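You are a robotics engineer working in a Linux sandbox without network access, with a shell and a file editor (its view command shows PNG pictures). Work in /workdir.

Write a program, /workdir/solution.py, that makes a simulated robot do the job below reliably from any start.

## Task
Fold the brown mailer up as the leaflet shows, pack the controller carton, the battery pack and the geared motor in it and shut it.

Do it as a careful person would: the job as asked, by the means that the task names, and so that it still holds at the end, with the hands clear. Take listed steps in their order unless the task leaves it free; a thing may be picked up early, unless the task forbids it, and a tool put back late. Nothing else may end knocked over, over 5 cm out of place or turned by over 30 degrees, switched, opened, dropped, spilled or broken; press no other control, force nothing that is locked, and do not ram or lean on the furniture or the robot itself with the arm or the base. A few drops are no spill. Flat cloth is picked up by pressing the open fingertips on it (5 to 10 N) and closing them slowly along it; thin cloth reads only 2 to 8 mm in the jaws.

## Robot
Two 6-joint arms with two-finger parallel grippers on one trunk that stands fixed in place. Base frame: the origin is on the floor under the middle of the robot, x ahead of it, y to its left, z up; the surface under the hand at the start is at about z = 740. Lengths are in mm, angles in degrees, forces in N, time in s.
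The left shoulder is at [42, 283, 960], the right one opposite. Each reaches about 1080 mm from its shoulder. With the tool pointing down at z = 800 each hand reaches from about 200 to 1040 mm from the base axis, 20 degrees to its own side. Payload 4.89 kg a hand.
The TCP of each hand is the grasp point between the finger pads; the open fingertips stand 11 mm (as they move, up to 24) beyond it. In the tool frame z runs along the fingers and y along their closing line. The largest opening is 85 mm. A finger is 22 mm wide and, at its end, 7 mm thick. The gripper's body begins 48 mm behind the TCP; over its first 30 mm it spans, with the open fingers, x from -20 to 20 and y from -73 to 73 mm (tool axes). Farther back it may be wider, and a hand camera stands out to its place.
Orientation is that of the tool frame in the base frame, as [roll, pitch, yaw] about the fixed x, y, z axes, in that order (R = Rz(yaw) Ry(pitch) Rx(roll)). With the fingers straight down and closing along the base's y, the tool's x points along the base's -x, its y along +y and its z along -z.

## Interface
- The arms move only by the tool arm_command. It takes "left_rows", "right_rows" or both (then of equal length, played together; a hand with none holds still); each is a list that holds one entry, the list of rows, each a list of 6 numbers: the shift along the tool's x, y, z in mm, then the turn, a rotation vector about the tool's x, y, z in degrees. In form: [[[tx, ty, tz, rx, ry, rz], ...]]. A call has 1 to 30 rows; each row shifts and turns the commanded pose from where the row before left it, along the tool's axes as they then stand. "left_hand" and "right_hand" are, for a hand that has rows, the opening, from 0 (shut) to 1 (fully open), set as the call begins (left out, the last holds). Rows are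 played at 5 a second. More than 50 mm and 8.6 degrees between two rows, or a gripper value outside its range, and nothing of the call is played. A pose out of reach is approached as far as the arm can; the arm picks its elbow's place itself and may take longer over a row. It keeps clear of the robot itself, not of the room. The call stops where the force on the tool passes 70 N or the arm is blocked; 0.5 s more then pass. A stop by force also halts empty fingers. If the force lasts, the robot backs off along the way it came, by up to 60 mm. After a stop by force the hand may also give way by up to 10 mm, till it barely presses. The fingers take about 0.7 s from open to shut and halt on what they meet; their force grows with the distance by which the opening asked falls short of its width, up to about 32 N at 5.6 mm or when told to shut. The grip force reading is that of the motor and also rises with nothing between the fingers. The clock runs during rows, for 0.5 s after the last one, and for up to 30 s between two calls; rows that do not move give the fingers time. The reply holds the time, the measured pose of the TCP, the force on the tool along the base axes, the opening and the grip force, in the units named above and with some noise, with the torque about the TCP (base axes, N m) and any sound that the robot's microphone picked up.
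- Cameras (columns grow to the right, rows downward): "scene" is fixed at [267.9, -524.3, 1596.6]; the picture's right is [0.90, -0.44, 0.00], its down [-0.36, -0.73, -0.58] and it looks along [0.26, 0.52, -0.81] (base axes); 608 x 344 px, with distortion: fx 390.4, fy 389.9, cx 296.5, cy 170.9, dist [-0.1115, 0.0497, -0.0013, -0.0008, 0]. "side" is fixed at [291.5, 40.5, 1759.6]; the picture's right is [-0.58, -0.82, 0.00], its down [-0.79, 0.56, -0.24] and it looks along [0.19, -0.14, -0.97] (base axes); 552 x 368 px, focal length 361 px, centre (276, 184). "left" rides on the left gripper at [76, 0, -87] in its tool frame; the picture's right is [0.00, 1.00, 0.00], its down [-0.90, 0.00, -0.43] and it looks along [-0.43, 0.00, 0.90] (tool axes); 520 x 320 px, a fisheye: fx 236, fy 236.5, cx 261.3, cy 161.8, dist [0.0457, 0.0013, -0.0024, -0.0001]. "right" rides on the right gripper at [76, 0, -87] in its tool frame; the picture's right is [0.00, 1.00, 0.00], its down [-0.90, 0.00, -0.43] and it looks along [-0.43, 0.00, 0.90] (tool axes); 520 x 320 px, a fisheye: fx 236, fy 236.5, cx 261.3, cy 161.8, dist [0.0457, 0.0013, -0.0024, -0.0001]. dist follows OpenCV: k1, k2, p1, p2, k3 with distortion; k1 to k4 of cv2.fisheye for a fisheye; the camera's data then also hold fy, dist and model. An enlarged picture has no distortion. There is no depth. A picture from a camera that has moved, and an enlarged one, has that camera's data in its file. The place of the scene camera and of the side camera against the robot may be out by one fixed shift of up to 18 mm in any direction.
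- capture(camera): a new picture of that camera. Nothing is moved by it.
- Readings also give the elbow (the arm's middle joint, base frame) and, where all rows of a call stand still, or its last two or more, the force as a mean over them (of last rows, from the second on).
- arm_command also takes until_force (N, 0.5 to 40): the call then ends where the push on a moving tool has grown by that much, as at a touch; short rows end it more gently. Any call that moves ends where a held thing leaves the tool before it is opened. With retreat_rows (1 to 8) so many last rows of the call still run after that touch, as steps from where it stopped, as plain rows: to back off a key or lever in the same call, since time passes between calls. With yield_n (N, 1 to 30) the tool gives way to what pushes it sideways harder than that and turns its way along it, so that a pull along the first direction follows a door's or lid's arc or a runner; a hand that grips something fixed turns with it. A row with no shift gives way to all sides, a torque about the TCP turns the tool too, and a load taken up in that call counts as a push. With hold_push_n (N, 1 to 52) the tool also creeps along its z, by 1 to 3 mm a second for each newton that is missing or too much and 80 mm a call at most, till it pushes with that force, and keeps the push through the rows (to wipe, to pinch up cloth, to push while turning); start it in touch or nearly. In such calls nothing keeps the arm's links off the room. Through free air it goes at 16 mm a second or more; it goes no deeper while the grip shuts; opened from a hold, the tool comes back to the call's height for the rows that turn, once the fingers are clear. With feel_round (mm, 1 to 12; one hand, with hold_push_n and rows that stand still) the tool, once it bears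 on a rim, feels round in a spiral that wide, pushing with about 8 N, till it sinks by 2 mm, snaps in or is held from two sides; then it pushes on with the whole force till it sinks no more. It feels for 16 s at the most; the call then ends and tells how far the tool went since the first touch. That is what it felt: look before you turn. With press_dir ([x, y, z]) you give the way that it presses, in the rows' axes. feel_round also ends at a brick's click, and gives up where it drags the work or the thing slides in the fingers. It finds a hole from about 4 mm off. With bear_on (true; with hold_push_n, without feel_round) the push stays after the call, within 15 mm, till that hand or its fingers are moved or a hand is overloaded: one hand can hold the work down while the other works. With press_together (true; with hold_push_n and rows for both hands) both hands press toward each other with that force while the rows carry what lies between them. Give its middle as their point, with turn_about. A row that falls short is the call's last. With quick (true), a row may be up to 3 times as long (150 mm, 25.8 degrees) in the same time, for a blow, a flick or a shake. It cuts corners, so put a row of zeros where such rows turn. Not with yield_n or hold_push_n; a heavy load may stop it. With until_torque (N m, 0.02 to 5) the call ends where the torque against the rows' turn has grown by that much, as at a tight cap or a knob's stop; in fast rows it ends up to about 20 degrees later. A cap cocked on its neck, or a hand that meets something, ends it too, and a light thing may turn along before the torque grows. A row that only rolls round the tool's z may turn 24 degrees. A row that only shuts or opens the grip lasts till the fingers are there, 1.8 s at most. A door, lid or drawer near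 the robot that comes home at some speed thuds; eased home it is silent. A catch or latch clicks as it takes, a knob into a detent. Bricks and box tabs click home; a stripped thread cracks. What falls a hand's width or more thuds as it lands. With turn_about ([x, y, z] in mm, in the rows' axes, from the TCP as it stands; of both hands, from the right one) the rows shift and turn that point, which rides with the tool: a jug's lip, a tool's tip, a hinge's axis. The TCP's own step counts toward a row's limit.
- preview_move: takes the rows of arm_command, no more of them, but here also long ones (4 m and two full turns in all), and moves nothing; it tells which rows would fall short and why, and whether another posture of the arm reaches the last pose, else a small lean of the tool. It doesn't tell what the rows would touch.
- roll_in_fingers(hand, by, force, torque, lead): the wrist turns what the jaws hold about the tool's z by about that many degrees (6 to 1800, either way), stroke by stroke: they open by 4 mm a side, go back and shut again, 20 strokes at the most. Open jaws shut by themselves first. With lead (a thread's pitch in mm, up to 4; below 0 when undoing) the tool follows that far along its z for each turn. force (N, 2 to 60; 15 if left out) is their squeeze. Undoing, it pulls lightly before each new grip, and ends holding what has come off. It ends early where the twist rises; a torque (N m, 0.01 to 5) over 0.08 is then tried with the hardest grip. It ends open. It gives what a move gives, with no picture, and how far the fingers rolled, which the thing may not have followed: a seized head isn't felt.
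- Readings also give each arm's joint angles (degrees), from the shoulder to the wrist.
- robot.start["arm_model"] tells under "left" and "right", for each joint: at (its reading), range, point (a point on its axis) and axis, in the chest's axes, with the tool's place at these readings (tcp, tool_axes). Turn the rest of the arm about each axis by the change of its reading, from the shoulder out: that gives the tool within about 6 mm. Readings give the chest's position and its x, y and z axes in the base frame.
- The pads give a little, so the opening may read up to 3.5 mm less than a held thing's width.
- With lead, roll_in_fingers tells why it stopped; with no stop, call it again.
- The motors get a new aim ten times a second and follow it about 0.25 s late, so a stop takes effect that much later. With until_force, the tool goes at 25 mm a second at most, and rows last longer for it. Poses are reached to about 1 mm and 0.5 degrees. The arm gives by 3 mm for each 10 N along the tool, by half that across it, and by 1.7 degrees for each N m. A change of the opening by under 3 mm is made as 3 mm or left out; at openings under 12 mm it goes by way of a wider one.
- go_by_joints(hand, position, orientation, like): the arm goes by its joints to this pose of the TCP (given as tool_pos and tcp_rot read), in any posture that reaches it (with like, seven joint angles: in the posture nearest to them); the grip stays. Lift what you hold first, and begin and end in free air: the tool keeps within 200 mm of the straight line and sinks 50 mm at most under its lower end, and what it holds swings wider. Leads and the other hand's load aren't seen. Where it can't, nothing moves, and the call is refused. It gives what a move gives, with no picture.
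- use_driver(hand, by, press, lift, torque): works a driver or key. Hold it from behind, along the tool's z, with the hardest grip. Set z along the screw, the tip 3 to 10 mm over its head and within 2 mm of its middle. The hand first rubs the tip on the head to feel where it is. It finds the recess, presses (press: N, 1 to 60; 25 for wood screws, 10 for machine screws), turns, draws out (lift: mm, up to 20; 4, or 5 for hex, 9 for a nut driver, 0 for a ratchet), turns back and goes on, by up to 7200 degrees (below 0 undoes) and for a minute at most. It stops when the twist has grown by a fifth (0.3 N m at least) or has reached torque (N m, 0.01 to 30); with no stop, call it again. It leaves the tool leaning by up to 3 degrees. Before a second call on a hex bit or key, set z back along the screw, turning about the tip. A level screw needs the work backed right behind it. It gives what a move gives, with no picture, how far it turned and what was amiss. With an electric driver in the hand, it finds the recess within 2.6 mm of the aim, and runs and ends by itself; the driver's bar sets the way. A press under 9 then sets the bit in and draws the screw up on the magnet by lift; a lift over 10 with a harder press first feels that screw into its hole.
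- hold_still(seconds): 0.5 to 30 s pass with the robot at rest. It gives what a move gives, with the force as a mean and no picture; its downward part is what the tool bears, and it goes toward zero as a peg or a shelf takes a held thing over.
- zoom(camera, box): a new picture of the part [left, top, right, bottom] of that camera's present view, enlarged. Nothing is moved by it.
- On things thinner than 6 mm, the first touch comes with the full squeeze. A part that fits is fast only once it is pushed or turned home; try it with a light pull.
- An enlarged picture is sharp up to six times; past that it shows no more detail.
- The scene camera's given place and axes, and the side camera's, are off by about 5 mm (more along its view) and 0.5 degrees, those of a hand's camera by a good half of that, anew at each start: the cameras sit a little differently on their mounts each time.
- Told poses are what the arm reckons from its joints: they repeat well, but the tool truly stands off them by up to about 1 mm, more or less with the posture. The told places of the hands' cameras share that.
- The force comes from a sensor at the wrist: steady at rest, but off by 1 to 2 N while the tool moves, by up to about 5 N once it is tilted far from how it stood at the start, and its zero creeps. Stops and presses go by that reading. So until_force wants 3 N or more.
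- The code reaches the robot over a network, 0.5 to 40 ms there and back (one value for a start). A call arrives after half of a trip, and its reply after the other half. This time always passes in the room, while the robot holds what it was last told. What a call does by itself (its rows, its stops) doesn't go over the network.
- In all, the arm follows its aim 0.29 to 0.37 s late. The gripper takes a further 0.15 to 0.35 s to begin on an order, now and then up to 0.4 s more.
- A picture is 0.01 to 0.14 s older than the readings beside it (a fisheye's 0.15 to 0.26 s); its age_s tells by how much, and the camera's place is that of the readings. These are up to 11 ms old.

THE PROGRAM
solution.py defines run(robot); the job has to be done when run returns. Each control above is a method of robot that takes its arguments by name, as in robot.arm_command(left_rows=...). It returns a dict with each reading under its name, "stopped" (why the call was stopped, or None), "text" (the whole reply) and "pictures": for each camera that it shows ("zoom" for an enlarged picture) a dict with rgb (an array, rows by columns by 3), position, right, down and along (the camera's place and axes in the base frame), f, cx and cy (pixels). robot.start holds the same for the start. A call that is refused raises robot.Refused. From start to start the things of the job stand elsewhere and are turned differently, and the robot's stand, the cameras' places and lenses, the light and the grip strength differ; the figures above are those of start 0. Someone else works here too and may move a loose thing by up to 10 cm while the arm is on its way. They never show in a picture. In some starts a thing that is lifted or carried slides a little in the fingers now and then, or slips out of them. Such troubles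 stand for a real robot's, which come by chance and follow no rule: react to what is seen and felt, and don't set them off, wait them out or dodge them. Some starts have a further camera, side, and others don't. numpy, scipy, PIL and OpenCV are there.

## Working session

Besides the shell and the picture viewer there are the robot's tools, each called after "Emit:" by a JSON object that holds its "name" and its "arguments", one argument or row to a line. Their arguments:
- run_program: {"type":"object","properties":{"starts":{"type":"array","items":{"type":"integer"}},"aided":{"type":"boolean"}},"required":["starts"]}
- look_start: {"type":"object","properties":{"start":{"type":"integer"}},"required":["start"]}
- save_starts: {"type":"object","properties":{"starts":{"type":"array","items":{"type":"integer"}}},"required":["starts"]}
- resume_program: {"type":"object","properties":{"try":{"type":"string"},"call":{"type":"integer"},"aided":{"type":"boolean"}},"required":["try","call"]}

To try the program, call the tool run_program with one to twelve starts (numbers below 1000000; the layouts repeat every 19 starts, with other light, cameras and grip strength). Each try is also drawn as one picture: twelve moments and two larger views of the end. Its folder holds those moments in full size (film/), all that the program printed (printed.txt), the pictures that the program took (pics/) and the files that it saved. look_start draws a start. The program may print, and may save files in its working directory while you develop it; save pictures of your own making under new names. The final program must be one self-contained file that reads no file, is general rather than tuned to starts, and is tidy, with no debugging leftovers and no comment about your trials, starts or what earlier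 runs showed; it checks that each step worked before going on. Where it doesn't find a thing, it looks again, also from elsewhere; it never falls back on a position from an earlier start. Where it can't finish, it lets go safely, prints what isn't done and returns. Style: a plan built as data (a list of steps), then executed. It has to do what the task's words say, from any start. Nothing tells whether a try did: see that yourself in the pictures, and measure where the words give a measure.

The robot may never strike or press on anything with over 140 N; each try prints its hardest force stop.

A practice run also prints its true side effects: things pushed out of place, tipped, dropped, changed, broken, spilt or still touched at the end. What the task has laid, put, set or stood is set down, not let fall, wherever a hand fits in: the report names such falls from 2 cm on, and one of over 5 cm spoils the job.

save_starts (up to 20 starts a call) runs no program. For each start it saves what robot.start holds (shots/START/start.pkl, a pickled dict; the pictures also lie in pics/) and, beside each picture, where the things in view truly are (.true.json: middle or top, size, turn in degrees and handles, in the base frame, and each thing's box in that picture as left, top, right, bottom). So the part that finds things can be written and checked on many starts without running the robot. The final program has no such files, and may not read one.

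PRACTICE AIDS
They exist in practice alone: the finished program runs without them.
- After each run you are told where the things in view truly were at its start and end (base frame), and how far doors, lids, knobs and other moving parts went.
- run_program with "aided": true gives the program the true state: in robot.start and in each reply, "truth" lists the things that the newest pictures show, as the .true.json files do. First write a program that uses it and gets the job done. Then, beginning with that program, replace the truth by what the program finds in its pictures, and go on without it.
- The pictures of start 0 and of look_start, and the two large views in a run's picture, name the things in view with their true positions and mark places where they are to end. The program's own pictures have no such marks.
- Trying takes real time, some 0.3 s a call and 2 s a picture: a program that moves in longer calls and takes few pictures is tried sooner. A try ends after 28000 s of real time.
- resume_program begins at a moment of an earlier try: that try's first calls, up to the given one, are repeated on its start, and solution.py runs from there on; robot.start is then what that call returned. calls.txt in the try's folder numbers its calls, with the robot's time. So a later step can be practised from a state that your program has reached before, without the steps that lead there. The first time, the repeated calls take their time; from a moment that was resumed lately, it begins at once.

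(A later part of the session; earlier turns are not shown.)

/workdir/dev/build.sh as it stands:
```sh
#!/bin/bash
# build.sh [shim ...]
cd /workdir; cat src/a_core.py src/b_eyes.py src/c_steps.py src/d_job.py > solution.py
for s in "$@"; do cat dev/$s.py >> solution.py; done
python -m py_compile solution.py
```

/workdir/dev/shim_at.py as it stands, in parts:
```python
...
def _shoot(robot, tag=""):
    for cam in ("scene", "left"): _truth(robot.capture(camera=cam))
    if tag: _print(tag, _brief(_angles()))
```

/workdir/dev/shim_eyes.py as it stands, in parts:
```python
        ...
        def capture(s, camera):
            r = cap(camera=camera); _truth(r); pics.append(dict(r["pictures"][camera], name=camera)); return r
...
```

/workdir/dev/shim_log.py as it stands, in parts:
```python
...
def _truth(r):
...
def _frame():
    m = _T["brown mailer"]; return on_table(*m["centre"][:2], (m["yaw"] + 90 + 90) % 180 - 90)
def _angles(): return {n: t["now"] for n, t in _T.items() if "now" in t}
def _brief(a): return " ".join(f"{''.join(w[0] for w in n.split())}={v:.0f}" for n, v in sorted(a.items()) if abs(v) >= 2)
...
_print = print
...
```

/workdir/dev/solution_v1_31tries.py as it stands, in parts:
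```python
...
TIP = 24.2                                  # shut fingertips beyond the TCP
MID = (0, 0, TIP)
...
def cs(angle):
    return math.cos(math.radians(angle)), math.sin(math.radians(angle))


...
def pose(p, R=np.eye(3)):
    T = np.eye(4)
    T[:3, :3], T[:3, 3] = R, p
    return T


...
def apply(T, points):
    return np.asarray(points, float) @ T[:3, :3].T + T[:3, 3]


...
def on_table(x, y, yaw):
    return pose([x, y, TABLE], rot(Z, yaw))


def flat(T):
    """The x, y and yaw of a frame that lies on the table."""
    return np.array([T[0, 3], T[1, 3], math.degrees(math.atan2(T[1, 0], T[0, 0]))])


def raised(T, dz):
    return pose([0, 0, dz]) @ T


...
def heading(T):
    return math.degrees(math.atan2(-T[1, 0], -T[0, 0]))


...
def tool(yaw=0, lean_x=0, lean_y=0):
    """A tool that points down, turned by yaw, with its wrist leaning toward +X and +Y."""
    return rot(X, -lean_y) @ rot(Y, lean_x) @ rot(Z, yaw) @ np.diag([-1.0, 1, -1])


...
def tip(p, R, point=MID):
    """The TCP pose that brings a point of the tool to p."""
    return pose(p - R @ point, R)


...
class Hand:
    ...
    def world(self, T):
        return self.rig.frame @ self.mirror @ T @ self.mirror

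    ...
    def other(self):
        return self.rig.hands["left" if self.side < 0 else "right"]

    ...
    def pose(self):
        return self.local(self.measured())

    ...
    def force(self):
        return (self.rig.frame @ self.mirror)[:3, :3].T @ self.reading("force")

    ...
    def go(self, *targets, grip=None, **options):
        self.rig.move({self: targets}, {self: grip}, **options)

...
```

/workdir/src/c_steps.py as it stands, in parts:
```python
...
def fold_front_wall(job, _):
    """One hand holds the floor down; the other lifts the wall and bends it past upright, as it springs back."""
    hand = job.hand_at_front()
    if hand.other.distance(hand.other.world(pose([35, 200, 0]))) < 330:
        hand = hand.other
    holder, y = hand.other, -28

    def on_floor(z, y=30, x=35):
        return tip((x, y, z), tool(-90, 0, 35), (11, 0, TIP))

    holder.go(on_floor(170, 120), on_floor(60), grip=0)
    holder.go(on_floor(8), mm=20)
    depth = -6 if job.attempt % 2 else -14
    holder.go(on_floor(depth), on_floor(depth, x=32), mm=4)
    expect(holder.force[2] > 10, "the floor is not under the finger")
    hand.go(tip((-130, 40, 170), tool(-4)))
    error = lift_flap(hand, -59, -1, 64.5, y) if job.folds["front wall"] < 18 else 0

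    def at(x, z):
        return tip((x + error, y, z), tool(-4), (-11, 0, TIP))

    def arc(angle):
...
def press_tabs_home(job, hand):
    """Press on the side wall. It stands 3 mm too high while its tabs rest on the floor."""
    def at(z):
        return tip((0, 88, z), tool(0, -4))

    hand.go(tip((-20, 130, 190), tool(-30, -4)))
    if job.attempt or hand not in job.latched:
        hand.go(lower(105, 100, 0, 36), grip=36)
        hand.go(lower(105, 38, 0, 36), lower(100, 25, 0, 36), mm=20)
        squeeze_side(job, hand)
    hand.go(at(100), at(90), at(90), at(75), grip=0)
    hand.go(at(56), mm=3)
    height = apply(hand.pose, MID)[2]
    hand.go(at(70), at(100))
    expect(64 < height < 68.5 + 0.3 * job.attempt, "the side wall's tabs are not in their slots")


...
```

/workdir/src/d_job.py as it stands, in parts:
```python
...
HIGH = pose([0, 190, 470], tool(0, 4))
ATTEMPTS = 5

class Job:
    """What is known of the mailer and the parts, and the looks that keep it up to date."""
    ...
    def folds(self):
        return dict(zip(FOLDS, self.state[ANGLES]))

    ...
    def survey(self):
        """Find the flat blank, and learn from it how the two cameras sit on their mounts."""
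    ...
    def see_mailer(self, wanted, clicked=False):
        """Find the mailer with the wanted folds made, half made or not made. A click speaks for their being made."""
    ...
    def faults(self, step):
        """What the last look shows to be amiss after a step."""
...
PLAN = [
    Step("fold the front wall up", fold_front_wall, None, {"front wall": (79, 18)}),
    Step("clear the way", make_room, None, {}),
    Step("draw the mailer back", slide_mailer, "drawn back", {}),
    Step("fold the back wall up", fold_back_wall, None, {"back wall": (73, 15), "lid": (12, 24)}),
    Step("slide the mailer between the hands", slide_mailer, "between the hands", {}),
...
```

```bash
cd /workdir; cat > dev/x.py <<'EOF'


def run(robot):
    job = Job(robot); rig = job.rig; _truth(robot.start)
    rig.frame = on_table(373, -113, -24)
    hand = min(rig.hands.values(), key=lambda h: h.pose[0, 3])
    x0, y0, z0 = apply(hand.pose, (-11, 0, TIP)); r0 = -59 - x0 + hand.force[0] / 2.2
    R = hand.pose[:3, :3]
    hand.aim = hand.world(tip((-59 - r0, y0, 7), R, (-11, 0, TIP)))
    def at(angle):
        c, s = cs(angle); r = r0 + np.interp(angle, [0, 24, 46, 62], [0.4, 1.4, 0.9, 0.4])
        return tip((-59 - r * c, y0, r * s - 1), R, (-11, 0, TIP))
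    for k in range(6):
        try: hand.go(*map(at, (24, 46, 62)))
        except Trouble as t: _print(k, rig.reply["text"]); break
        _print(k, apply(hand.pose, (-11, 0, TIP)), hand.force, hand.other.force)
        hand.go(*map(at, range(56, 5, -5)))
        _print("  back", apply(hand.pose, (-11, 0, TIP)), hand.force, hand.other.force)
EOF
dev/build.sh shim_log shim_at x
```

```text
(no output)
```

Emit:
{"name": "resume_program", "arguments": {
  "try": "112_start731037",
  "call": 23
}}

```text
start 731037: the program ran to its end; ended at 60 s after 14 calls; force stops 0; side effects: kit mailer is still touched; picture: runs/115_start731037/film.png
truly, at the start (base frame, mm): brown mailer middle [372.0, -113.0, 741.0], turned -114.0 degrees; controller carton middle [408.0, -372.0, 749.0], turned 76.0 degrees; brown mailer inside top [376.0, -115.0, 743.0], turned -114.0 degrees; battery pack middle [298.0, 217.0, 749.0], turned -87.0 degrees; geared motor middle [463.0, 233.0, 749.0], turned 22.0 degrees; brown mailer right lid wing middle [494.0, -285.0, 741.0], turned to 0.0 degrees (shut 90.0, open 0.0); brown mailer tuck flap middle [616.0, -224.0, 741.0], turned to -0.0 degrees (shut 90.0, open 0.0); brown mailer lid middle [538.0, -188.0, 741.0], turned to -0.0 degrees (shut 90.0, open 0.0); brown mailer right back ear middle [407.0, -256.0, 741.0], turned to 0.0 degrees (shut 90.0, open 0.0); brown mailer left inner wall middle [454.0, 66.0, 741.0], turned to 0.0 degrees (shut 90.0, open 0.0); brown mailer left wall top middle [439.0, 34.0, 741.0], turned to 0.0 degrees (shut 90.0, open 0.0); leaflet middle [787.0, -83.0, 873.0], turned -88.0 degrees; brown mailer back wall middle [456.0, -151.0, 741.0], turned to -0.0 degrees (shut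 90.0, open 0.0); brown mailer left back ear middle [503.0, -45.0, 741.0], turned to 0.0 degrees (shut 90.0, open 0.0); brown mailer left outer wall middle [425.0, 2.0, 741.0], turned to -0.0 degrees (shut 90.0, open 0.0); brown mailer left lid wing middle [582.0, -92.0, 741.0], turned to 0.0 degrees (shut 90.0, open 0.0)
truly, at the end (base frame, mm): brown mailer middle [373.0, -114.0, 741.0], turned -114.0 degrees; controller carton middle [408.0, -372.0, 749.0], turned 76.0 degrees; brown mailer inside top [377.0, -115.0, 743.0], turned -114.0 degrees; battery pack middle [298.0, 217.0, 749.0], turned -87.0 degrees; geared motor middle [463.0, 233.0, 749.0], turned 22.0 degrees; brown mailer front wall middle [295.0, -78.0, 759.0], turned to 33.0 degrees (shut 90.0, open 0.0); brown mailer back wall middle [457.0, -151.0, 741.0], turned to 0.0 degrees (shut 90.0, open 0.0); brown mailer left front ear middle [344.0, 27.0, 758.0], turned to 0.0 degrees (shut 90.0, open 0.0); brown mailer left outer wall middle [425.0, 1.0, 742.0], turned to 0.0 degrees (shut 90.0, open 0.0); brown mailer left back ear middle [504.0, -45.0, 742.0], turned to 0.0 degrees (shut 90.0, open 0.0); brown mailer left wall top middle [440.0, 34.0, 742.0], turned to -0.0 degrees (shut 90.0, open 0.0); brown mailer right front ear middle [248.0, -184.0, 759.0], turned to -0.0 degrees (shut 90.0, open 0.0); brown mailer lid middle [539.0, -189.0, 742.0], turned to -0.0 degrees (shut 90.0, open 0.0); brown mailer right back ear middle [407.0, -257.0, 742.0], turned to 0.0 degrees (shut 90.0, open 0.0); brown mailer left lid wing middle [583.0, -92.0, 742.0], turned to 0.0 degrees (shut 90.0, open 0.0); brown mailer right outer wall middle [321.0, -228.0, 742.0], turned to 0.0 degrees (shut 90.0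, open 0.0)
truly, parts that move: brown mailer right lid wing turns from 90 (shut) to 0 (open) degrees: 0 at the start, 0 to 0 on the way, 0 at the end; brown mailer tuck flap turns from 90 (shut) to 0 (open) degrees: -0 at the start, -0 to -0 on the way, -0 at the end; brown mailer lid turns from 90 (shut) to 0 (open) degrees: -0 at the start, -0 to -0 on the way, -0 at the end; brown mailer right back ear turns from 90 (shut) to 0 (open) degrees: 0 at the start, 0 to 0 on the way, 0 at the end; brown mailer left inner wall turns from 90 (shut) to 0 (open) degrees: 0 at the start, 0 to 0 on the way, 0 at the end; brown mailer left wall top turns from 90 (shut) to 0 (open) degrees: 0 at the start, 0 to 0 on the way, -0 at the end; brown mailer back wall turns from 90 (shut) to 0 (open) degrees: -0 at the start, -0 to -0 on the way, 0 at the end; brown mailer left back ear turns from 90 (shut) to 0 (open) degrees: 0 at the start, 0 to 0 on the way, 0 at the end
0 [-93.  -27.9  55.6] [-13.2   4.9  14.3] [ 2.9  1.7 34.3]
  back [-122.6  -28.5    5.5] [-10.5   0.6   3.1] [ 2.8  1.1 34.5]
1 [-90.  -29.1  51.6] [-5.   0.7  2.8] [ 2.2  0.9 34.9]
  back [-119.8  -28.7    4.5] [0.  0.3 0.6] [ 2.4  1.  34.8]
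2 [-90.4 -28.7  50.4] [-3.2  0.4 -0.4] [ 2.2  1.2 34.9]
  back [-120.3  -28.6    4.4] [0.  0.  0.3] [ 2.   0.9 35. ]
3 [-90.  -28.6  50.5] [-3.   0.7  0.2] [ 2.   1.2 35.2]
  back [-120.3  -29.     4.2] [ 0.3 -0.3  0.5] [ 2.2  1.3 34.5]
4 [-90.2 -28.5  50.3] [-2.7  0.6 -0.4] [ 2.4  1.  34.8]
  back [-120.8  -29.3    3.9] [ 0.3 -0.3  0.1] [ 2.2  1.1 34.7]
5 [-90.4 -28.8  49.8] [-2.6  0.5  0. ] [ 2.6  1.3 35.1]
  back [-117.6  -28.6    5.2] [ 0.5 -0.2  0.3] [ 2.3  1.3 34.6]
```

```bash
cd /workdir; cat > dev/x.py <<'EOF'


def run(robot):
    job = Job(robot); rig = job.rig; _truth(robot.start)
    _print(robot.start["text"])
    _shoot(robot, "start"); _truth(robot.capture(camera="right")); robot.zoom(camera="left", box=[160, 110, 360, 260])
    rig.frame = _frame(); _print(flat(rig.frame), _brief(_angles()))
    for h in rig.hands.values():
        _print(h.name, apply(h.pose, MID), heading(h.pose), h.force, h.width)
EOF
dev/build.sh shim_log shim_at x
```

```text
(no output)
```

Emit:
{"name": "resume_program", "arguments": {
  "try": "112_start731037",
  "call": 24,
  "aided": true
}}

```text
start 731037: the program ran to its end; ended at 34 s after 4 calls; force stops 1, the hardest at 70 N; side effects: kit mailer is still touched; picture: runs/116_start731037/film.png
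truly, at the start (base frame, mm): brown mailer middle [372.0, -113.0, 741.0], turned -114.0 degrees; controller carton middle [408.0, -372.0, 749.0], turned 76.0 degrees; brown mailer inside top [376.0, -115.0, 743.0], turned -114.0 degrees; battery pack middle [298.0, 217.0, 749.0], turned -87.0 degrees; geared motor middle [463.0, 233.0, 749.0], turned 22.0 degrees; brown mailer right lid wing middle [494.0, -285.0, 741.0], turned to 0.0 degrees (shut 90.0, open 0.0); brown mailer tuck flap middle [616.0, -224.0, 741.0], turned to -0.0 degrees (shut 90.0, open 0.0); brown mailer lid middle [538.0, -188.0, 741.0], turned to -0.0 degrees (shut 90.0, open 0.0); brown mailer right back ear middle [407.0, -256.0, 741.0], turned to 0.0 degrees (shut 90.0, open 0.0); brown mailer left inner wall middle [454.0, 66.0, 741.0], turned to 0.0 degrees (shut 90.0, open 0.0); brown mailer left wall top middle [439.0, 34.0, 741.0], turned to 0.0 degrees (shut 90.0, open 0.0); leaflet middle [787.0, -83.0, 873.0], turned -88.0 degrees; brown mailer back wall middle [456.0, -151.0, 741.0], turned to -0.0 degrees (shut 90.0, open 0.0); brown mailer left back ear middle [503.0, -45.0, 741.0], turned to 0.0 degrees (shut 90.0, open 0.0); brown mailer left outer wall middle [425.0, 2.0, 741.0], turned to -0.0 degrees (shut 90.0, open 0.0); brown mailer left lid wing middle [582.0, -92.0, 741.0], turned to 0.0 degrees (shut 90.0, open 0.0)
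truly, at the end (base frame, mm): brown mailer middle [376.0, -116.0, 741.0], turned -114.0 degrees; controller carton middle [408.0, -372.0, 749.0], turned 76.0 degrees; brown mailer inside top [380.0, -118.0, 743.0], turned -114.0 degrees; battery pack middle [298.0, 217.0, 749.0], turned -87.0 degrees; geared motor middle [463.0, 233.0, 749.0], turned 22.0 degrees; brown mailer front wall middle [293.0, -78.0, 743.0], turned to 3.4 degrees (shut 90.0, open 0.0); brown mailer back wall middle [460.0, -154.0, 742.0], turned to 0.0 degrees (shut 90.0, open 0.0); brown mailer left outer wall middle [428.0, -1.0, 742.0], turned to 0.4 degrees (shut 90.0, open 0.0); brown mailer left back ear middle [506.0, -47.0, 742.0], turned to 0.1 degrees (shut 90.0, open 0.0); brown mailer left front ear middle [342.0, 27.0, 743.0], turned to 0.0 degrees (shut 90.0, open 0.0); brown mailer left wall top middle [443.0, 32.0, 742.0], turned to -0.0 degrees (shut 90.0, open 0.0); brown mailer right front ear middle [246.0, -185.0, 743.0], turned to -0.0 degrees (shut 90.0, open 0.0); brown mailer lid middle [542.0, -190.0, 742.0], turned to -0.1 degrees (shut 90.0, open 0.0); brown mailer right back ear middle [411.0, -259.0, 742.0], turned to 0.3 degrees (shut 90.0, open 0.0); brown mailer left inner wall middle [457.0, 64.0, 742.0], turned to -0.0 degrees (shut 90.0, open 0.0); brown mailer right outer wall middle [324.0, -231.0, 742.0], turned to 0.4 degrees (shut 90.0, open 0.0)
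truly, parts that move: brown mailer right lid wing turns from 90 (shut) to 0 (open) degrees: 0 at the start, 0 to 0 on the way, 0 at the end; brown mailer tuck flap turns from 90 (shut) to 0 (open) degrees: -0 at the start, -0 to -0 on the way, -0 at the end; brown mailer lid turns from 90 (shut) to 0 (open) degrees: -0 at the start, -0.1 to -0 on the way, -0.1 at the end; brown mailer right back ear turns from 90 (shut) to 0 (open) degrees: 0 at the start, 0 to 0.3 on the way, 0.3 at the end; brown mailer left inner wall turns from 90 (shut) to 0 (open) degrees: 0 at the start, 0 to 0 on the way, -0 at the end; brown mailer left wall top turns from 90 (shut) to 0 (open) degrees: 0 at the start, 0 to 0 on the way, -0 at the end; brown mailer back wall turns from 90 (shut) to 0 (open) degrees: -0 at the start, -0 to 0.1 on the way, 0 at the end; brown mailer left back ear turns from 90 (shut) to 0 (open) degrees: 0 at the start, 0 to 0.1 on the way, 0.1 at the end
time: 33.5
left_tool_pos: [419.5, -94.4, 768.3]
left_tcp_rot: [179.4, 36.0, 65.0]
left_force: [0.2, 1.6, 1.1]
left_ft_torque: [-0.09, 0.05, -0.03]
left_gripper_width: 0.0
left_grip_force: 20.7
left_joint angles: [29.0, 37.2, 0.0, 113.0, 153.9, 54.2, -84.6]
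left_elbow: [282.1, 288.9, 1298.1]
right_tool_pos: [268.7, -35.8, 788.0]
right_tcp_rot: [-180.0, -2.9, 159.5]
right_force: [0.1, 0.7, -0.4]
right_ft_torque: [-0.07, 0.04, 0.0]
right_gripper_width: 0.0
right_grip_force: 29.0
right_joint angles: [42.1, 16.0, 0.0, 133.2, 147.8, 87.5, 62.6]
right_elbow: [142.0, -337.2, 1369.0]
right joints allow a turn about the tool's z of: [110.0, -230.0]
chest position: [-0.0, 0.4, 960.0]
chest axes: [[1.0, -0.0002, 0.0], [0.0002, 1.0, -0.0005], [0.0, 0.0005, 1.0]]
stops so far: 1, the hardest at 70 N
stopped in row 3 (left hand): the force on the tool passed its limit at 70 N (the readings are from after the stop); the commanded pose is now the measured one
start fw=3
[ 376. -116.  -24.] fw=3
left [31.  23.2  8.7] -91.0 [-0.5  1.5  1.1] 0.0
right [-131.9  -29.5   23.8] -3.4999999999999996 [-0.2 -0.7 -0.4] 0.0
```

```bash
cd /workdir; diff dev/solution_v3.py dev/solution_v4.py | grep '^[<>]' | cut -c1-150 | head -70; echo; for d in runs/*; do s=${d##*start}; l=$((s % 19)); case $l in $((731035%19))|$((731037%19))|$((731046%19))) n=$(grep -c 'front wall up: stopped' $d/printed.txt 2>/dev/null); [ -f $d/calls.txt ] && head -1 $d/calls.txt | grep -q '^1 ' && echo -n "L$l:${d#runs/}=$n ";; esac; done | fold -w 200
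```

```text
<         self.evidence = cv2.resize((2.5 * self.card - 1.7) * self.usable, None, fx=0.5, fy=0.5, interpolation=cv2.INTER_AREA)
>         evidence = (2.5 * self.card - 1.7) * self.usable
>         self.evidence = cv2.resize(evidence, None, fx=0.5, fy=0.5, interpolation=cv2.INTER_AREA)
<         return np.column_stack([self.lens["f"] * x * scale + self.lens["cx"], self.lens["fy"] * y * scale + self.lens["cy"]])
>         return np.column_stack([self.lens["f"] * x * scale + self.lens["cx"],
>                                 self.lens["fy"] * y * scale + self.lens["cy"]])
< CREASES = [(parent, crease, np.cross(crease, Z) / np.linalg.norm(crease)) for parent, crease, _ in list(PANELS.values())[1:]]
> CREASES = [(parent, crease, np.cross(crease, Z) / np.linalg.norm(crease))
>            for parent, crease, _ in list(PANELS.values())[1:]]
<     masks = [silhouette(view.project(points, state[MOUNT[view.name]]) / 2 - 0.25, view.evidence.shape) for view in views]
>     masks = [silhouette(view.project(points, state[MOUNT[view.name]]) / 2 - 0.25, view.evidence.shape)
>              for view in views]
<     covered = sample(mask, 3 * (pixels[:, None] + across[:, None] * np.array([[-2.2], [-0.7], [0.7], [2.2]]))) @ [1, 1, -1, -1]
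>     probes = pixels[:, None] + across[:, None] * np.array([[-2.2], [-0.7], [0.7], [2.2]])
>     covered = sample(mask, 3 * probes) @ [1, 1, -1, -1]
<     hand.go(*[swing(*at) for at in ((100, 25, 8), (110, 25, 16), (120, 22, 24), (128, 20, 30), (134, 18, 33), (139, 17, 35))])
>     hand.go(*[swing(*at) for at in ((100, 25, 8), (110, 25, 16), (120, 22, 24),
>                                     (128, 20, 30), (134, 18, 33), (139, 17, 35))])
<     job.see_mailer({f"{hand.name} outer wall": (48, 15), f"{hand.name} wall top": (12, 15), f"{hand.name} inner wall": (18, 15)})
>     job.see_mailer({f"{hand.name} outer wall": (48, 15), f"{hand.name} wall top": (12, 15),
>                     f"{hand.name} inner wall": (18, 15)})
<     """Hold the side wall lightly, lean the hand until its body bears on the wall's top, and press till the tabs click."""
>     """Hold the side wall lightly, lean the hand until its body bears on the wall's top, and press the tabs in."""
<     """Push a part that has slipped into the mailer to its berth: by its side or, if no finger fits there, by its top."""
>     """Push a part that has slipped into the mailer to its berth: by its side or, where no finger fits, by its top."""
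< LID_PUSHES = [(105, 20, 20), *((opening, 25, 20) for opening in (95, 85, 76, 70, 65)), (58, 26, 23), (52, 28, 26), (46, 30, 28)]
< FLAP_STEERS = [(46, 62, 36, 36), (46, 80, 40, 33), (45, 97, 40, 31), *((opening, 112, 40, 30) for opening in (43, 34, 28, 23))]
> LID_PUSHES = [(105, 20, 20), (95, 25, 20), (85, 25, 20), (76, 25, 20), (70, 25, 20), (65, 25, 20),
>               (58, 26, 23), (52, 28, 26), (46, 30, 28)]
> FLAP_STEERS = [(46, 62, 36, 36), (46, 80, 40, 33), (45, 97, 40, 31), (43, 112, 40, 30), (34, 112, 40, 30),
>                (28, 112, 40, 30), (23, 112, 40, 30), (17, 109, 40, 26)]
<     hand.go(*[heel(22, 40, -12, 60)] * 2, grip=60)
<     for opening, lean in ((14, -6), (7, 0)):
>     hand.go(*[heel(15, 40, -12, 60)] * 2, grip=60)
>     for opening, lean in ((11, -6), (6, 0)):
<                 self.state, agreement = fit_edges(views, self.state, guess, np.r_[30, 30, 15, np.zeros(16), MOUNT_SPREAD])
>                 spread = np.r_[30, 30, 15, np.zeros(16), MOUNT_SPREAD]
>                 self.state, agreement = fit_edges(views, self.state, guess, spread)
<         if step.subject in self.places and max(abs(flat(inv(self.places[step.subject]) @ self.mailer)) / (25, 25, 8)) > 1:
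>         goal = self.places.get(step.subject, self.mailer)
>         if any(abs(flat(inv(goal) @ self.mailer)) > (25, 25, 8)):

L2:028_start2=0 L2:029_start2=0 L2:030_start2=0 L2:031_start2=0 L2:032_start2=0 L2:033_start2=0 L2:034_start2=0 L2:035_start2=0 L2:036_start2=0 L2:037_start2=0 L2:038_start2=0 L2:039_start2=0 L2:040_s
tart2=0 L2:041_start2=0 L2:042_start2=0 L2:043_start2=0 L2:044_start2=0 L2:045_start2=0 L2:046_start2=0 L2:047_start2=0 L2:048_start2=0 L2:049_start2=0 L2:050_start2=0 L2:051_start2=0 L2:052_start2=0 
L2:053_start2=0 L2:054_start2=0 L2:055_start2=0 L2:056_start2=0 L12:059_start31=0 L2:063_start21=0 L10:064_start29=1 L10:067_start48=1 L10:069_start105=0 L12:069_start107=0 L2:070_start116=0 L12:072_s
tart4021=0 L2:081_start731008=0 L10:097_start731016=0 L12:097_start731018=0 L2:103_start731027=0 L10:103_start731035=2 L10:104_start731035=0 L10:105_start731035=0 L10:106_start731035=0 L10:107_start73
1035=0 L10:108_start731035=0 L10:109_start731035=0 L10:110_start731035=0 L10:111_start731035=0 L12:112_start731037=3 L2:112_start731046=1 L2:113_start731046=0 L12:114_start731037=0 L12:115_start731037
=0 L12:116_start731037=0 
```

```bash
cd /workdir; cat > dev/x.py <<'EOF'


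def run(robot):
    job = Job(robot); rig = job.rig; rig.frame = on_table(373, -113, -24)
    hand, holder = rig.hands["right"], rig.hands["left"]
    rng = np.random.default_rng(1)
    def on_floor(z, y=30, x=35, cock=0):
        return tip((x, y, z), tool(-90, cock, 35), (11, 0, TIP))
    holder.aim = holder.world(on_floor(-14, x=32)); hand.aim = raised(hand.aim, -1)
    def at(r, z): return tip((-59 - r, -28, z), tool(-4, 2), (-11, 0, TIP))
    tally = {}
    for k in range(30):
        for cock in (0, 6):
            try:
                holder.go(on_floor(8, cock=cock), mm=10)
                holder.go(on_floor(-14, cock=cock), on_floor(-14, x=32, cock=cock), mm=4)
                hand.go(at(68.5, -1), mm=4)
                idle, r = hand.force[0], 62.5
                for _ in range(5):
                    hand.go(at(r, -1), mm=2)
                    push = idle - hand.force[0]
                    if push > 11: break
                    r -= min(3.5, (13 - push) / 2.5)
                hand.go(at(r - 0.4, 7), mm=1.5)
                hand.go(at((r + 1) * cs(18)[0], (r + 1) * cs(18)[1] - 1), at(r, 4), at(r + 0.5, 0))
                out = "%.0f" % push
                hand.go(at(72, 2))
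            except Trouble as t:
                out = "STOP-" + re.search(r"\((\w)", str(t)).group(1) + str(sys.exc_info()[2].tb_lineno % 100)
                hand.go(at(74, 4), mm=10)
            # follow the blank
            shift = 62.5 - 4 - r if not out.startswith("S") else 0
            if abs(shift) > 1.5: rig.frame = rig.frame @ pose([np.clip(shift, -2, 2), 0, 0])
            tally.setdefault(cock, []).append(out)
    for name, v in tally.items(): _print(name, " ".join(v))
EOF
dev/build.sh shim_log shim_at x
```

```text
(no output)
```

Emit:
{"name": "resume_program", "arguments": {
  "try": "112_start731037",
  "call": 20
}}

```text
start 731037: the program ran to its end; ended at 737 s after 524 calls; force stops 0; side effects: kit mailer is still touched; picture: runs/117_start731037/film.png
truly, at the start (base frame, mm): brown mailer middle [372.0, -113.0, 741.0], turned -114.0 degrees; controller carton middle [408.0, -372.0, 749.0], turned 76.0 degrees; brown mailer inside top [376.0, -115.0, 743.0], turned -114.0 degrees; battery pack middle [298.0, 217.0, 749.0], turned -87.0 degrees; geared motor middle [463.0, 233.0, 749.0], turned 22.0 degrees; brown mailer right lid wing middle [494.0, -285.0, 741.0], turned to 0.0 degrees (shut 90.0, open 0.0); brown mailer tuck flap middle [616.0, -224.0, 741.0], turned to -0.0 degrees (shut 90.0, open 0.0); brown mailer lid middle [538.0, -188.0, 741.0], turned to -0.0 degrees (shut 90.0, open 0.0); brown mailer right back ear middle [407.0, -256.0, 741.0], turned to 0.0 degrees (shut 90.0, open 0.0); brown mailer left inner wall middle [454.0, 66.0, 741.0], turned to 0.0 degrees (shut 90.0, open 0.0); brown mailer left wall top middle [439.0, 34.0, 741.0], turned to 0.0 degrees (shut 90.0, open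 0.0); leaflet middle [787.0, -83.0, 873.0], turned -88.0 degrees; brown mailer back wall middle [456.0, -151.0, 741.0], turned to -0.0 degrees (shut 90.0, open 0.0); brown mailer left back ear middle [503.0, -45.0, 741.0], turned to 0.0 degrees (shut 90.0, open 0.0); brown mailer left outer wall middle [425.0, 2.0, 741.0], turned to -0.0 degrees (shut 90.0, open 0.0); brown mailer left lid wing middle [582.0, -92.0, 741.0], turned to 0.0 degrees (shut 90.0, open 0.0)
truly, at the end (base frame, mm): brown mailer middle [400.0, -125.0, 741.0], turned -108.0 degrees; controller carton middle [408.0, -372.0, 749.0], turned 76.0 degrees; brown mailer inside top [404.0, -126.0, 743.0], turned -108.0 degrees; battery pack middle [298.0, 217.0, 749.0], turned -87.0 degrees; geared motor middle [463.0, 233.0, 749.0], turned 22.0 degrees; brown mailer back wall middle [487.0, -153.0, 741.0], turned to 0.0 degrees (shut 90.0, open 0.0); brown mailer front wall middle [314.0, -97.0, 742.0], turned to 0.7 degrees (shut 90.0, open 0.0); brown mailer left front ear middle [351.0, 13.0, 742.0], turned to -0.0 degrees (shut 90.0, open 0.0); brown mailer left outer wall middle [439.0, -5.0, 742.0], turned to 0.1 degrees (shut 90.0, open 0.0); brown mailer left back ear middle [522.0, -42.0, 742.0], turned to 0.1 degrees (shut 90.0, open 0.0); brown mailer left wall top middle [450.0, 29.0, 742.0], turned to -0.1 degrees (shut 90.0, open 0.0); brown mailer lid middle [573.0, -181.0, 742.0], turned to -0.0 degrees (shut 90.0, open 0.0); brown mailer right back ear middle [450.0, -263.0, 742.0], turned to 0.2 degrees (shut 90.0, open 0.0); brown mailer right outer wall middle [361.0, -245.0, 741.0], turned to 0.0 degrees (shut 90.0, open 0.0); brown mailer right front ear middle [279.0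, -208.0, 742.0], turned to 0.1 degrees (shut 90.0, open 0.0); brown mailer left lid wing middle [606.0, -81.0, 742.0], turned to 0.0 degrees (shut 90.0, open 0.0)
truly, parts that move: brown mailer right lid wing turns from 90 (shut) to 0 (open) degrees: 0 at the start, 0 to 0 on the way, 0 at the end; brown mailer tuck flap turns from 90 (shut) to 0 (open) degrees: -0 at the start, -0 to -0 on the way, -0 at the end; brown mailer lid turns from 90 (shut) to 0 (open) degrees: -0 at the start, -0 to -0 on the way, -0 at the end; brown mailer right back ear turns from 90 (shut) to 0 (open) degrees: 0 at the start, 0 to 0.2 on the way, 0.2 at the end; brown mailer left inner wall turns from 90 (shut) to 0 (open) degrees: 0 at the start, -0.1 to 0 on the way, -0.1 at the end; brown mailer left wall top turns from 90 (shut) to 0 (open) degrees: 0 at the start, -0.1 to 0 on the way, -0.1 at the end; brown mailer back wall turns from 90 (shut) to 0 (open) degrees: -0 at the start, -0 to 0.1 on the way, 0 at the end; brown mailer left back ear turns from 90 (shut) to 0 (open) degrees: 0 at the start, 0 to 0.1 on the way, 0.1 at the end
0 14 14 11 13 14 12 14 13 11 13 14 13 12 15 13 15 16 17 11 17 12 15 12 11 11 12 13 14 15 14
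6 13 14 15 16 11 16 15 15 16 12 14 14 15 12 15 13 13 13 14 12 15 14 15 17 14 13 13 14 14 15
```

```bash
cd /workdir; cat > dev/x.py <<'EOF'


def run(robot):
    job = Job(robot); rig = job.rig; rig.frame = on_table(373, -113, -24)
    hand, holder = rig.hands["right"], rig.hands["left"]
    rng = np.random.default_rng(1)
    x0, y0, z0 = apply(hand.pose, (-11, 0, TIP)); r0 = -59 - x0 + hand.force[0] / 2.2
    R = hand.pose[:3, :3]
    def at(r, z): return tip((-59 - r, y0, z), R, (-11, 0, TIP))
    hand.aim = hand.world(at(r0, 7)); out = []
    for k in range(40):
        r = r0 + 1.4 + rng.uniform(-1, 0.5); a = rng.uniform(18, 26)
        try:
            hand.go(at(r * cs(a)[0], r * cs(a)[1] - 1))
            out.append("%.0f/%.0f" % (hand.force[0], holder.force[2]))
            hand.go(at(r * cs(10)[0], r * cs(10)[1] - 1), at(r0, 3))
            hand.go(at(69, 3), at(69, -1), mm=6); hand.go(at(r0, -1), mm=2); hand.go(at(r0 - 0.4, 7), mm=1.5)
        except Trouble as t:
            out.append(str(t)[:32] + str(sys.exc_info()[2].tb_lineno)); break
    _print(" ".join(out))
EOF
dev/build.sh shim_log shim_at x
```

```text
(no output)
```

Emit:
{"name": "resume_program", "arguments": {
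  "try": "112_start731037",
  "call": 23
}}

```text
start 731037: the program ran to its end; ended at 320 s after 204 calls; force stops 0; side effects: kit mailer is still touched; kit mailer front is still touched; picture: runs/118_start731037/film.png
truly, at the start (base frame, mm): brown mailer middle [372.0, -113.0, 741.0], turned -114.0 degrees; controller carton middle [408.0, -372.0, 749.0], turned 76.0 degrees; brown mailer inside top [376.0, -115.0, 743.0], turned -114.0 degrees; battery pack middle [298.0, 217.0, 749.0], turned -87.0 degrees; geared motor middle [463.0, 233.0, 749.0], turned 22.0 degrees; brown mailer right lid wing middle [494.0, -285.0, 741.0], turned to 0.0 degrees (shut 90.0, open 0.0); brown mailer tuck flap middle [616.0, -224.0, 741.0], turned to -0.0 degrees (shut 90.0, open 0.0); brown mailer lid middle [538.0, -188.0, 741.0], turned to -0.0 degrees (shut 90.0, open 0.0); brown mailer right back ear middle [407.0, -256.0, 741.0], turned to 0.0 degrees (shut 90.0, open 0.0); brown mailer left inner wall middle [454.0, 66.0, 741.0], turned to 0.0 degrees (shut 90.0, open 0.0); brown mailer left wall top middle [439.0, 34.0, 741.0], turned to 0.0 degrees (shut 90.0, open 0.0); leaflet middle [787.0, -83.0, 873.0], turned -88.0 degrees; brown mailer back wall middle [456.0, -151.0, 741.0], turned to -0.0 degrees (shut 90.0, open 0.0); brown mailer left back ear middle [503.0, -45.0, 741.0], turned to 0.0 degrees (shut 90.0, open 0.0); brown mailer left outer wall middle [425.0, 2.0, 741.0], turned to -0.0 degrees (shut 90.0, open 0.0); brown mailer left lid wing middle [582.0, -92.0, 741.0], turned to 0.0 degrees (shut 90.0, open 0.0)
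truly, at the end (base frame, mm): brown mailer middle [374.0, -115.0, 741.0], turned -114.0 degrees; controller carton middle [408.0, -372.0, 749.0], turned 76.0 degrees; brown mailer inside top [378.0, -116.0, 743.0], turned -114.0 degrees; battery pack middle [298.0, 217.0, 749.0], turned -87.0 degrees; geared motor middle [463.0, 233.0, 749.0], turned 22.0 degrees; brown mailer front wall middle [292.0, -78.0, 750.0], turned to 15.4 degrees (shut 90.0, open 0.0); brown mailer back wall middle [458.0, -152.0, 742.0], turned to 0.1 degrees (shut 90.0, open 0.0); brown mailer left front ear middle [340.0, 28.0, 750.0], turned to -0.0 degrees (shut 90.0, open 0.0); brown mailer left outer wall middle [426.0, 1.0, 742.0], turned to 0.1 degrees (shut 90.0, open 0.0); brown mailer left back ear middle [504.0, -45.0, 742.0], turned to 0.1 degrees (shut 90.0, open 0.0); brown mailer left wall top middle [440.0, 33.0, 742.0], turned to -0.0 degrees (shut 90.0, open 0.0); brown mailer right front ear middle [246.0, -185.0, 750.0], turned to -0.0 degrees (shut 90.0, open 0.0); brown mailer lid middle [540.0, -188.0, 742.0], turned to -0.1 degrees (shut 90.0, open 0.0); brown mailer right back ear middle [409.0, -257.0, 742.0], turned to 0.0 degrees (shut 90.0, open 0.0); brown mailer left lid wing middle [584.0, -92.0, 742.0], turned to -0.0 degrees (shut 90.0, open 0.0); brown mailer right outer wall middle [323.0, -230.0, 742.0], turned to 0.0 degrees (shut 90.0, open 0.0)
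truly, parts that move: brown mailer right lid wing turns from 90 (shut) to 0 (open) degrees: 0 at the start, 0 to 0 on the way, 0 at the end; brown mailer tuck flap turns from 90 (shut) to 0 (open) degrees: -0 at the start, -0 to -0 on the way, -0 at the end; brown mailer lid turns from 90 (shut) to 0 (open) degrees: -0 at the start, -0.1 to -0 on the way, -0.1 at the end; brown mailer right back ear turns from 90 (shut) to 0 (open) degrees: 0 at the start, 0 to 0 on the way, 0 at the end; brown mailer left inner wall turns from 90 (shut) to 0 (open) degrees: 0 at the start, 0 to 0 on the way, 0 at the end; brown mailer left wall top turns from 90 (shut) to 0 (open) degrees: 0 at the start, 0 to 0 on the way, -0 at the end; brown mailer back wall turns from 90 (shut) to 0 (open) degrees: -0 at the start, -0 to 0.1 on the way, 0.1 at the end; brown mailer left back ear turns from 90 (shut) to 0 (open) degrees: 0 at the start, 0 to 0.1 on the way, 0.1 at the end
-14/35 -10/35 -7/35 -3/35 -8/35 -4/34 -4/34 -3/34 -3/34 -3/34 -3/34 -4/34 -3/34 -3/34 -4/34 -2/34 -3/35 -4/35 -3/34 -3/34 -3/34 -3/34 -3/34 -4/34 -3/35 -3/34 -3/34 -4/34 -2/34 -2/35 -3/35 -2/34 -3/34 -3/34 -3/34 -4/34 -2/34 -3/34 -4/34 -3/34
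```

```bash
cd /workdir; python - <<'EOF'
from dev.ed import *
sub(c, """    holder, y = hand.other, -28

    def on_floor(z, y=30, x=35):
        return tip((x, y, z), tool(-90, 0, 35), (11, 0, TIP))
""", """    holder, y = hand.other, -28
    # Each further attempt holds the floor a little differently.
    lean, depth = 3 * (job.attempt % 3), -6 if job.attempt % 2 else -14

    def on_floor(z, y=30, x=35):
        return tip((x, y, z), tool(-90, lean, 35), (11, 0, TIP))
""")
sub(c, "    depth = -6 if job.attempt % 2 else -14\n", "")
sub(c, "68.5 + 0.3 * job.attempt", "68.5 + 0.3 * min(job.attempt, 4)")
sub(d, "ATTEMPTS = 5", "ATTEMPTS = 8")
EOF
grep -n "attempt" src/*.py | cut -c1-160
cat > dev/x.py <<'EOF'


def run(robot):
    job = Job(robot); job.survey()
    job.attempt = {372: 1, 399: 2, 572: 5}[min((372, 399, 572), key=lambda x: abs(x - job.state[0]))]
    fold_front_wall(job, None); job.see_mailer(PLAN[0].folds); _print(job.attempt, job.faults(PLAN[0]), job.folds["front wall"])
EOF
dev/build.sh shim_log x
```

```text
src/c_steps.py:60:    # Each further attempt holds the floor a little differently.
src/c_steps.py:61:    lean, depth = 3 * (job.attempt % 3), -6 if job.attempt % 2 else -14
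src/c_steps.py:191:    return job.attempt > 0 and job.folds[f"{hand.name} outer wall"] < 75
src/c_steps.py:270:    if job.attempt or hand not in job.latched:
src/c_steps.py:278:    expect(64 < height < 68.5 + 0.3 * min(job.attempt, 4), "the side wall's tabs are not in their slots")
src/d_job.py:22:        self.attempt = 0
src/d_job.py:81:        return self.is_packed(part) and abs(y - part.berth) < part.play + 2 * self.attempt ** 2
src/d_job.py:129:        for attempt, shift in enumerate(((0, 0, 0), (0, 0, 0), (-40, 0, 50), (0, 0, 0))):
src/d_job.py:133:                spread = np.where((share < 1) & (abs(after - before) > 5), 10, slack / 3 + 3 * (attempt > 1))
src/d_job.py:134:                state, agreement = settle_on_card(views, search_table(views, guess) if attempt % 2 else guess, spread)
src/d_job.py:196:        for self.attempt in range(ATTEMPTS):
src/d_job.py:210:        raise Trouble(f"{ATTEMPTS} attempts have failed")
```

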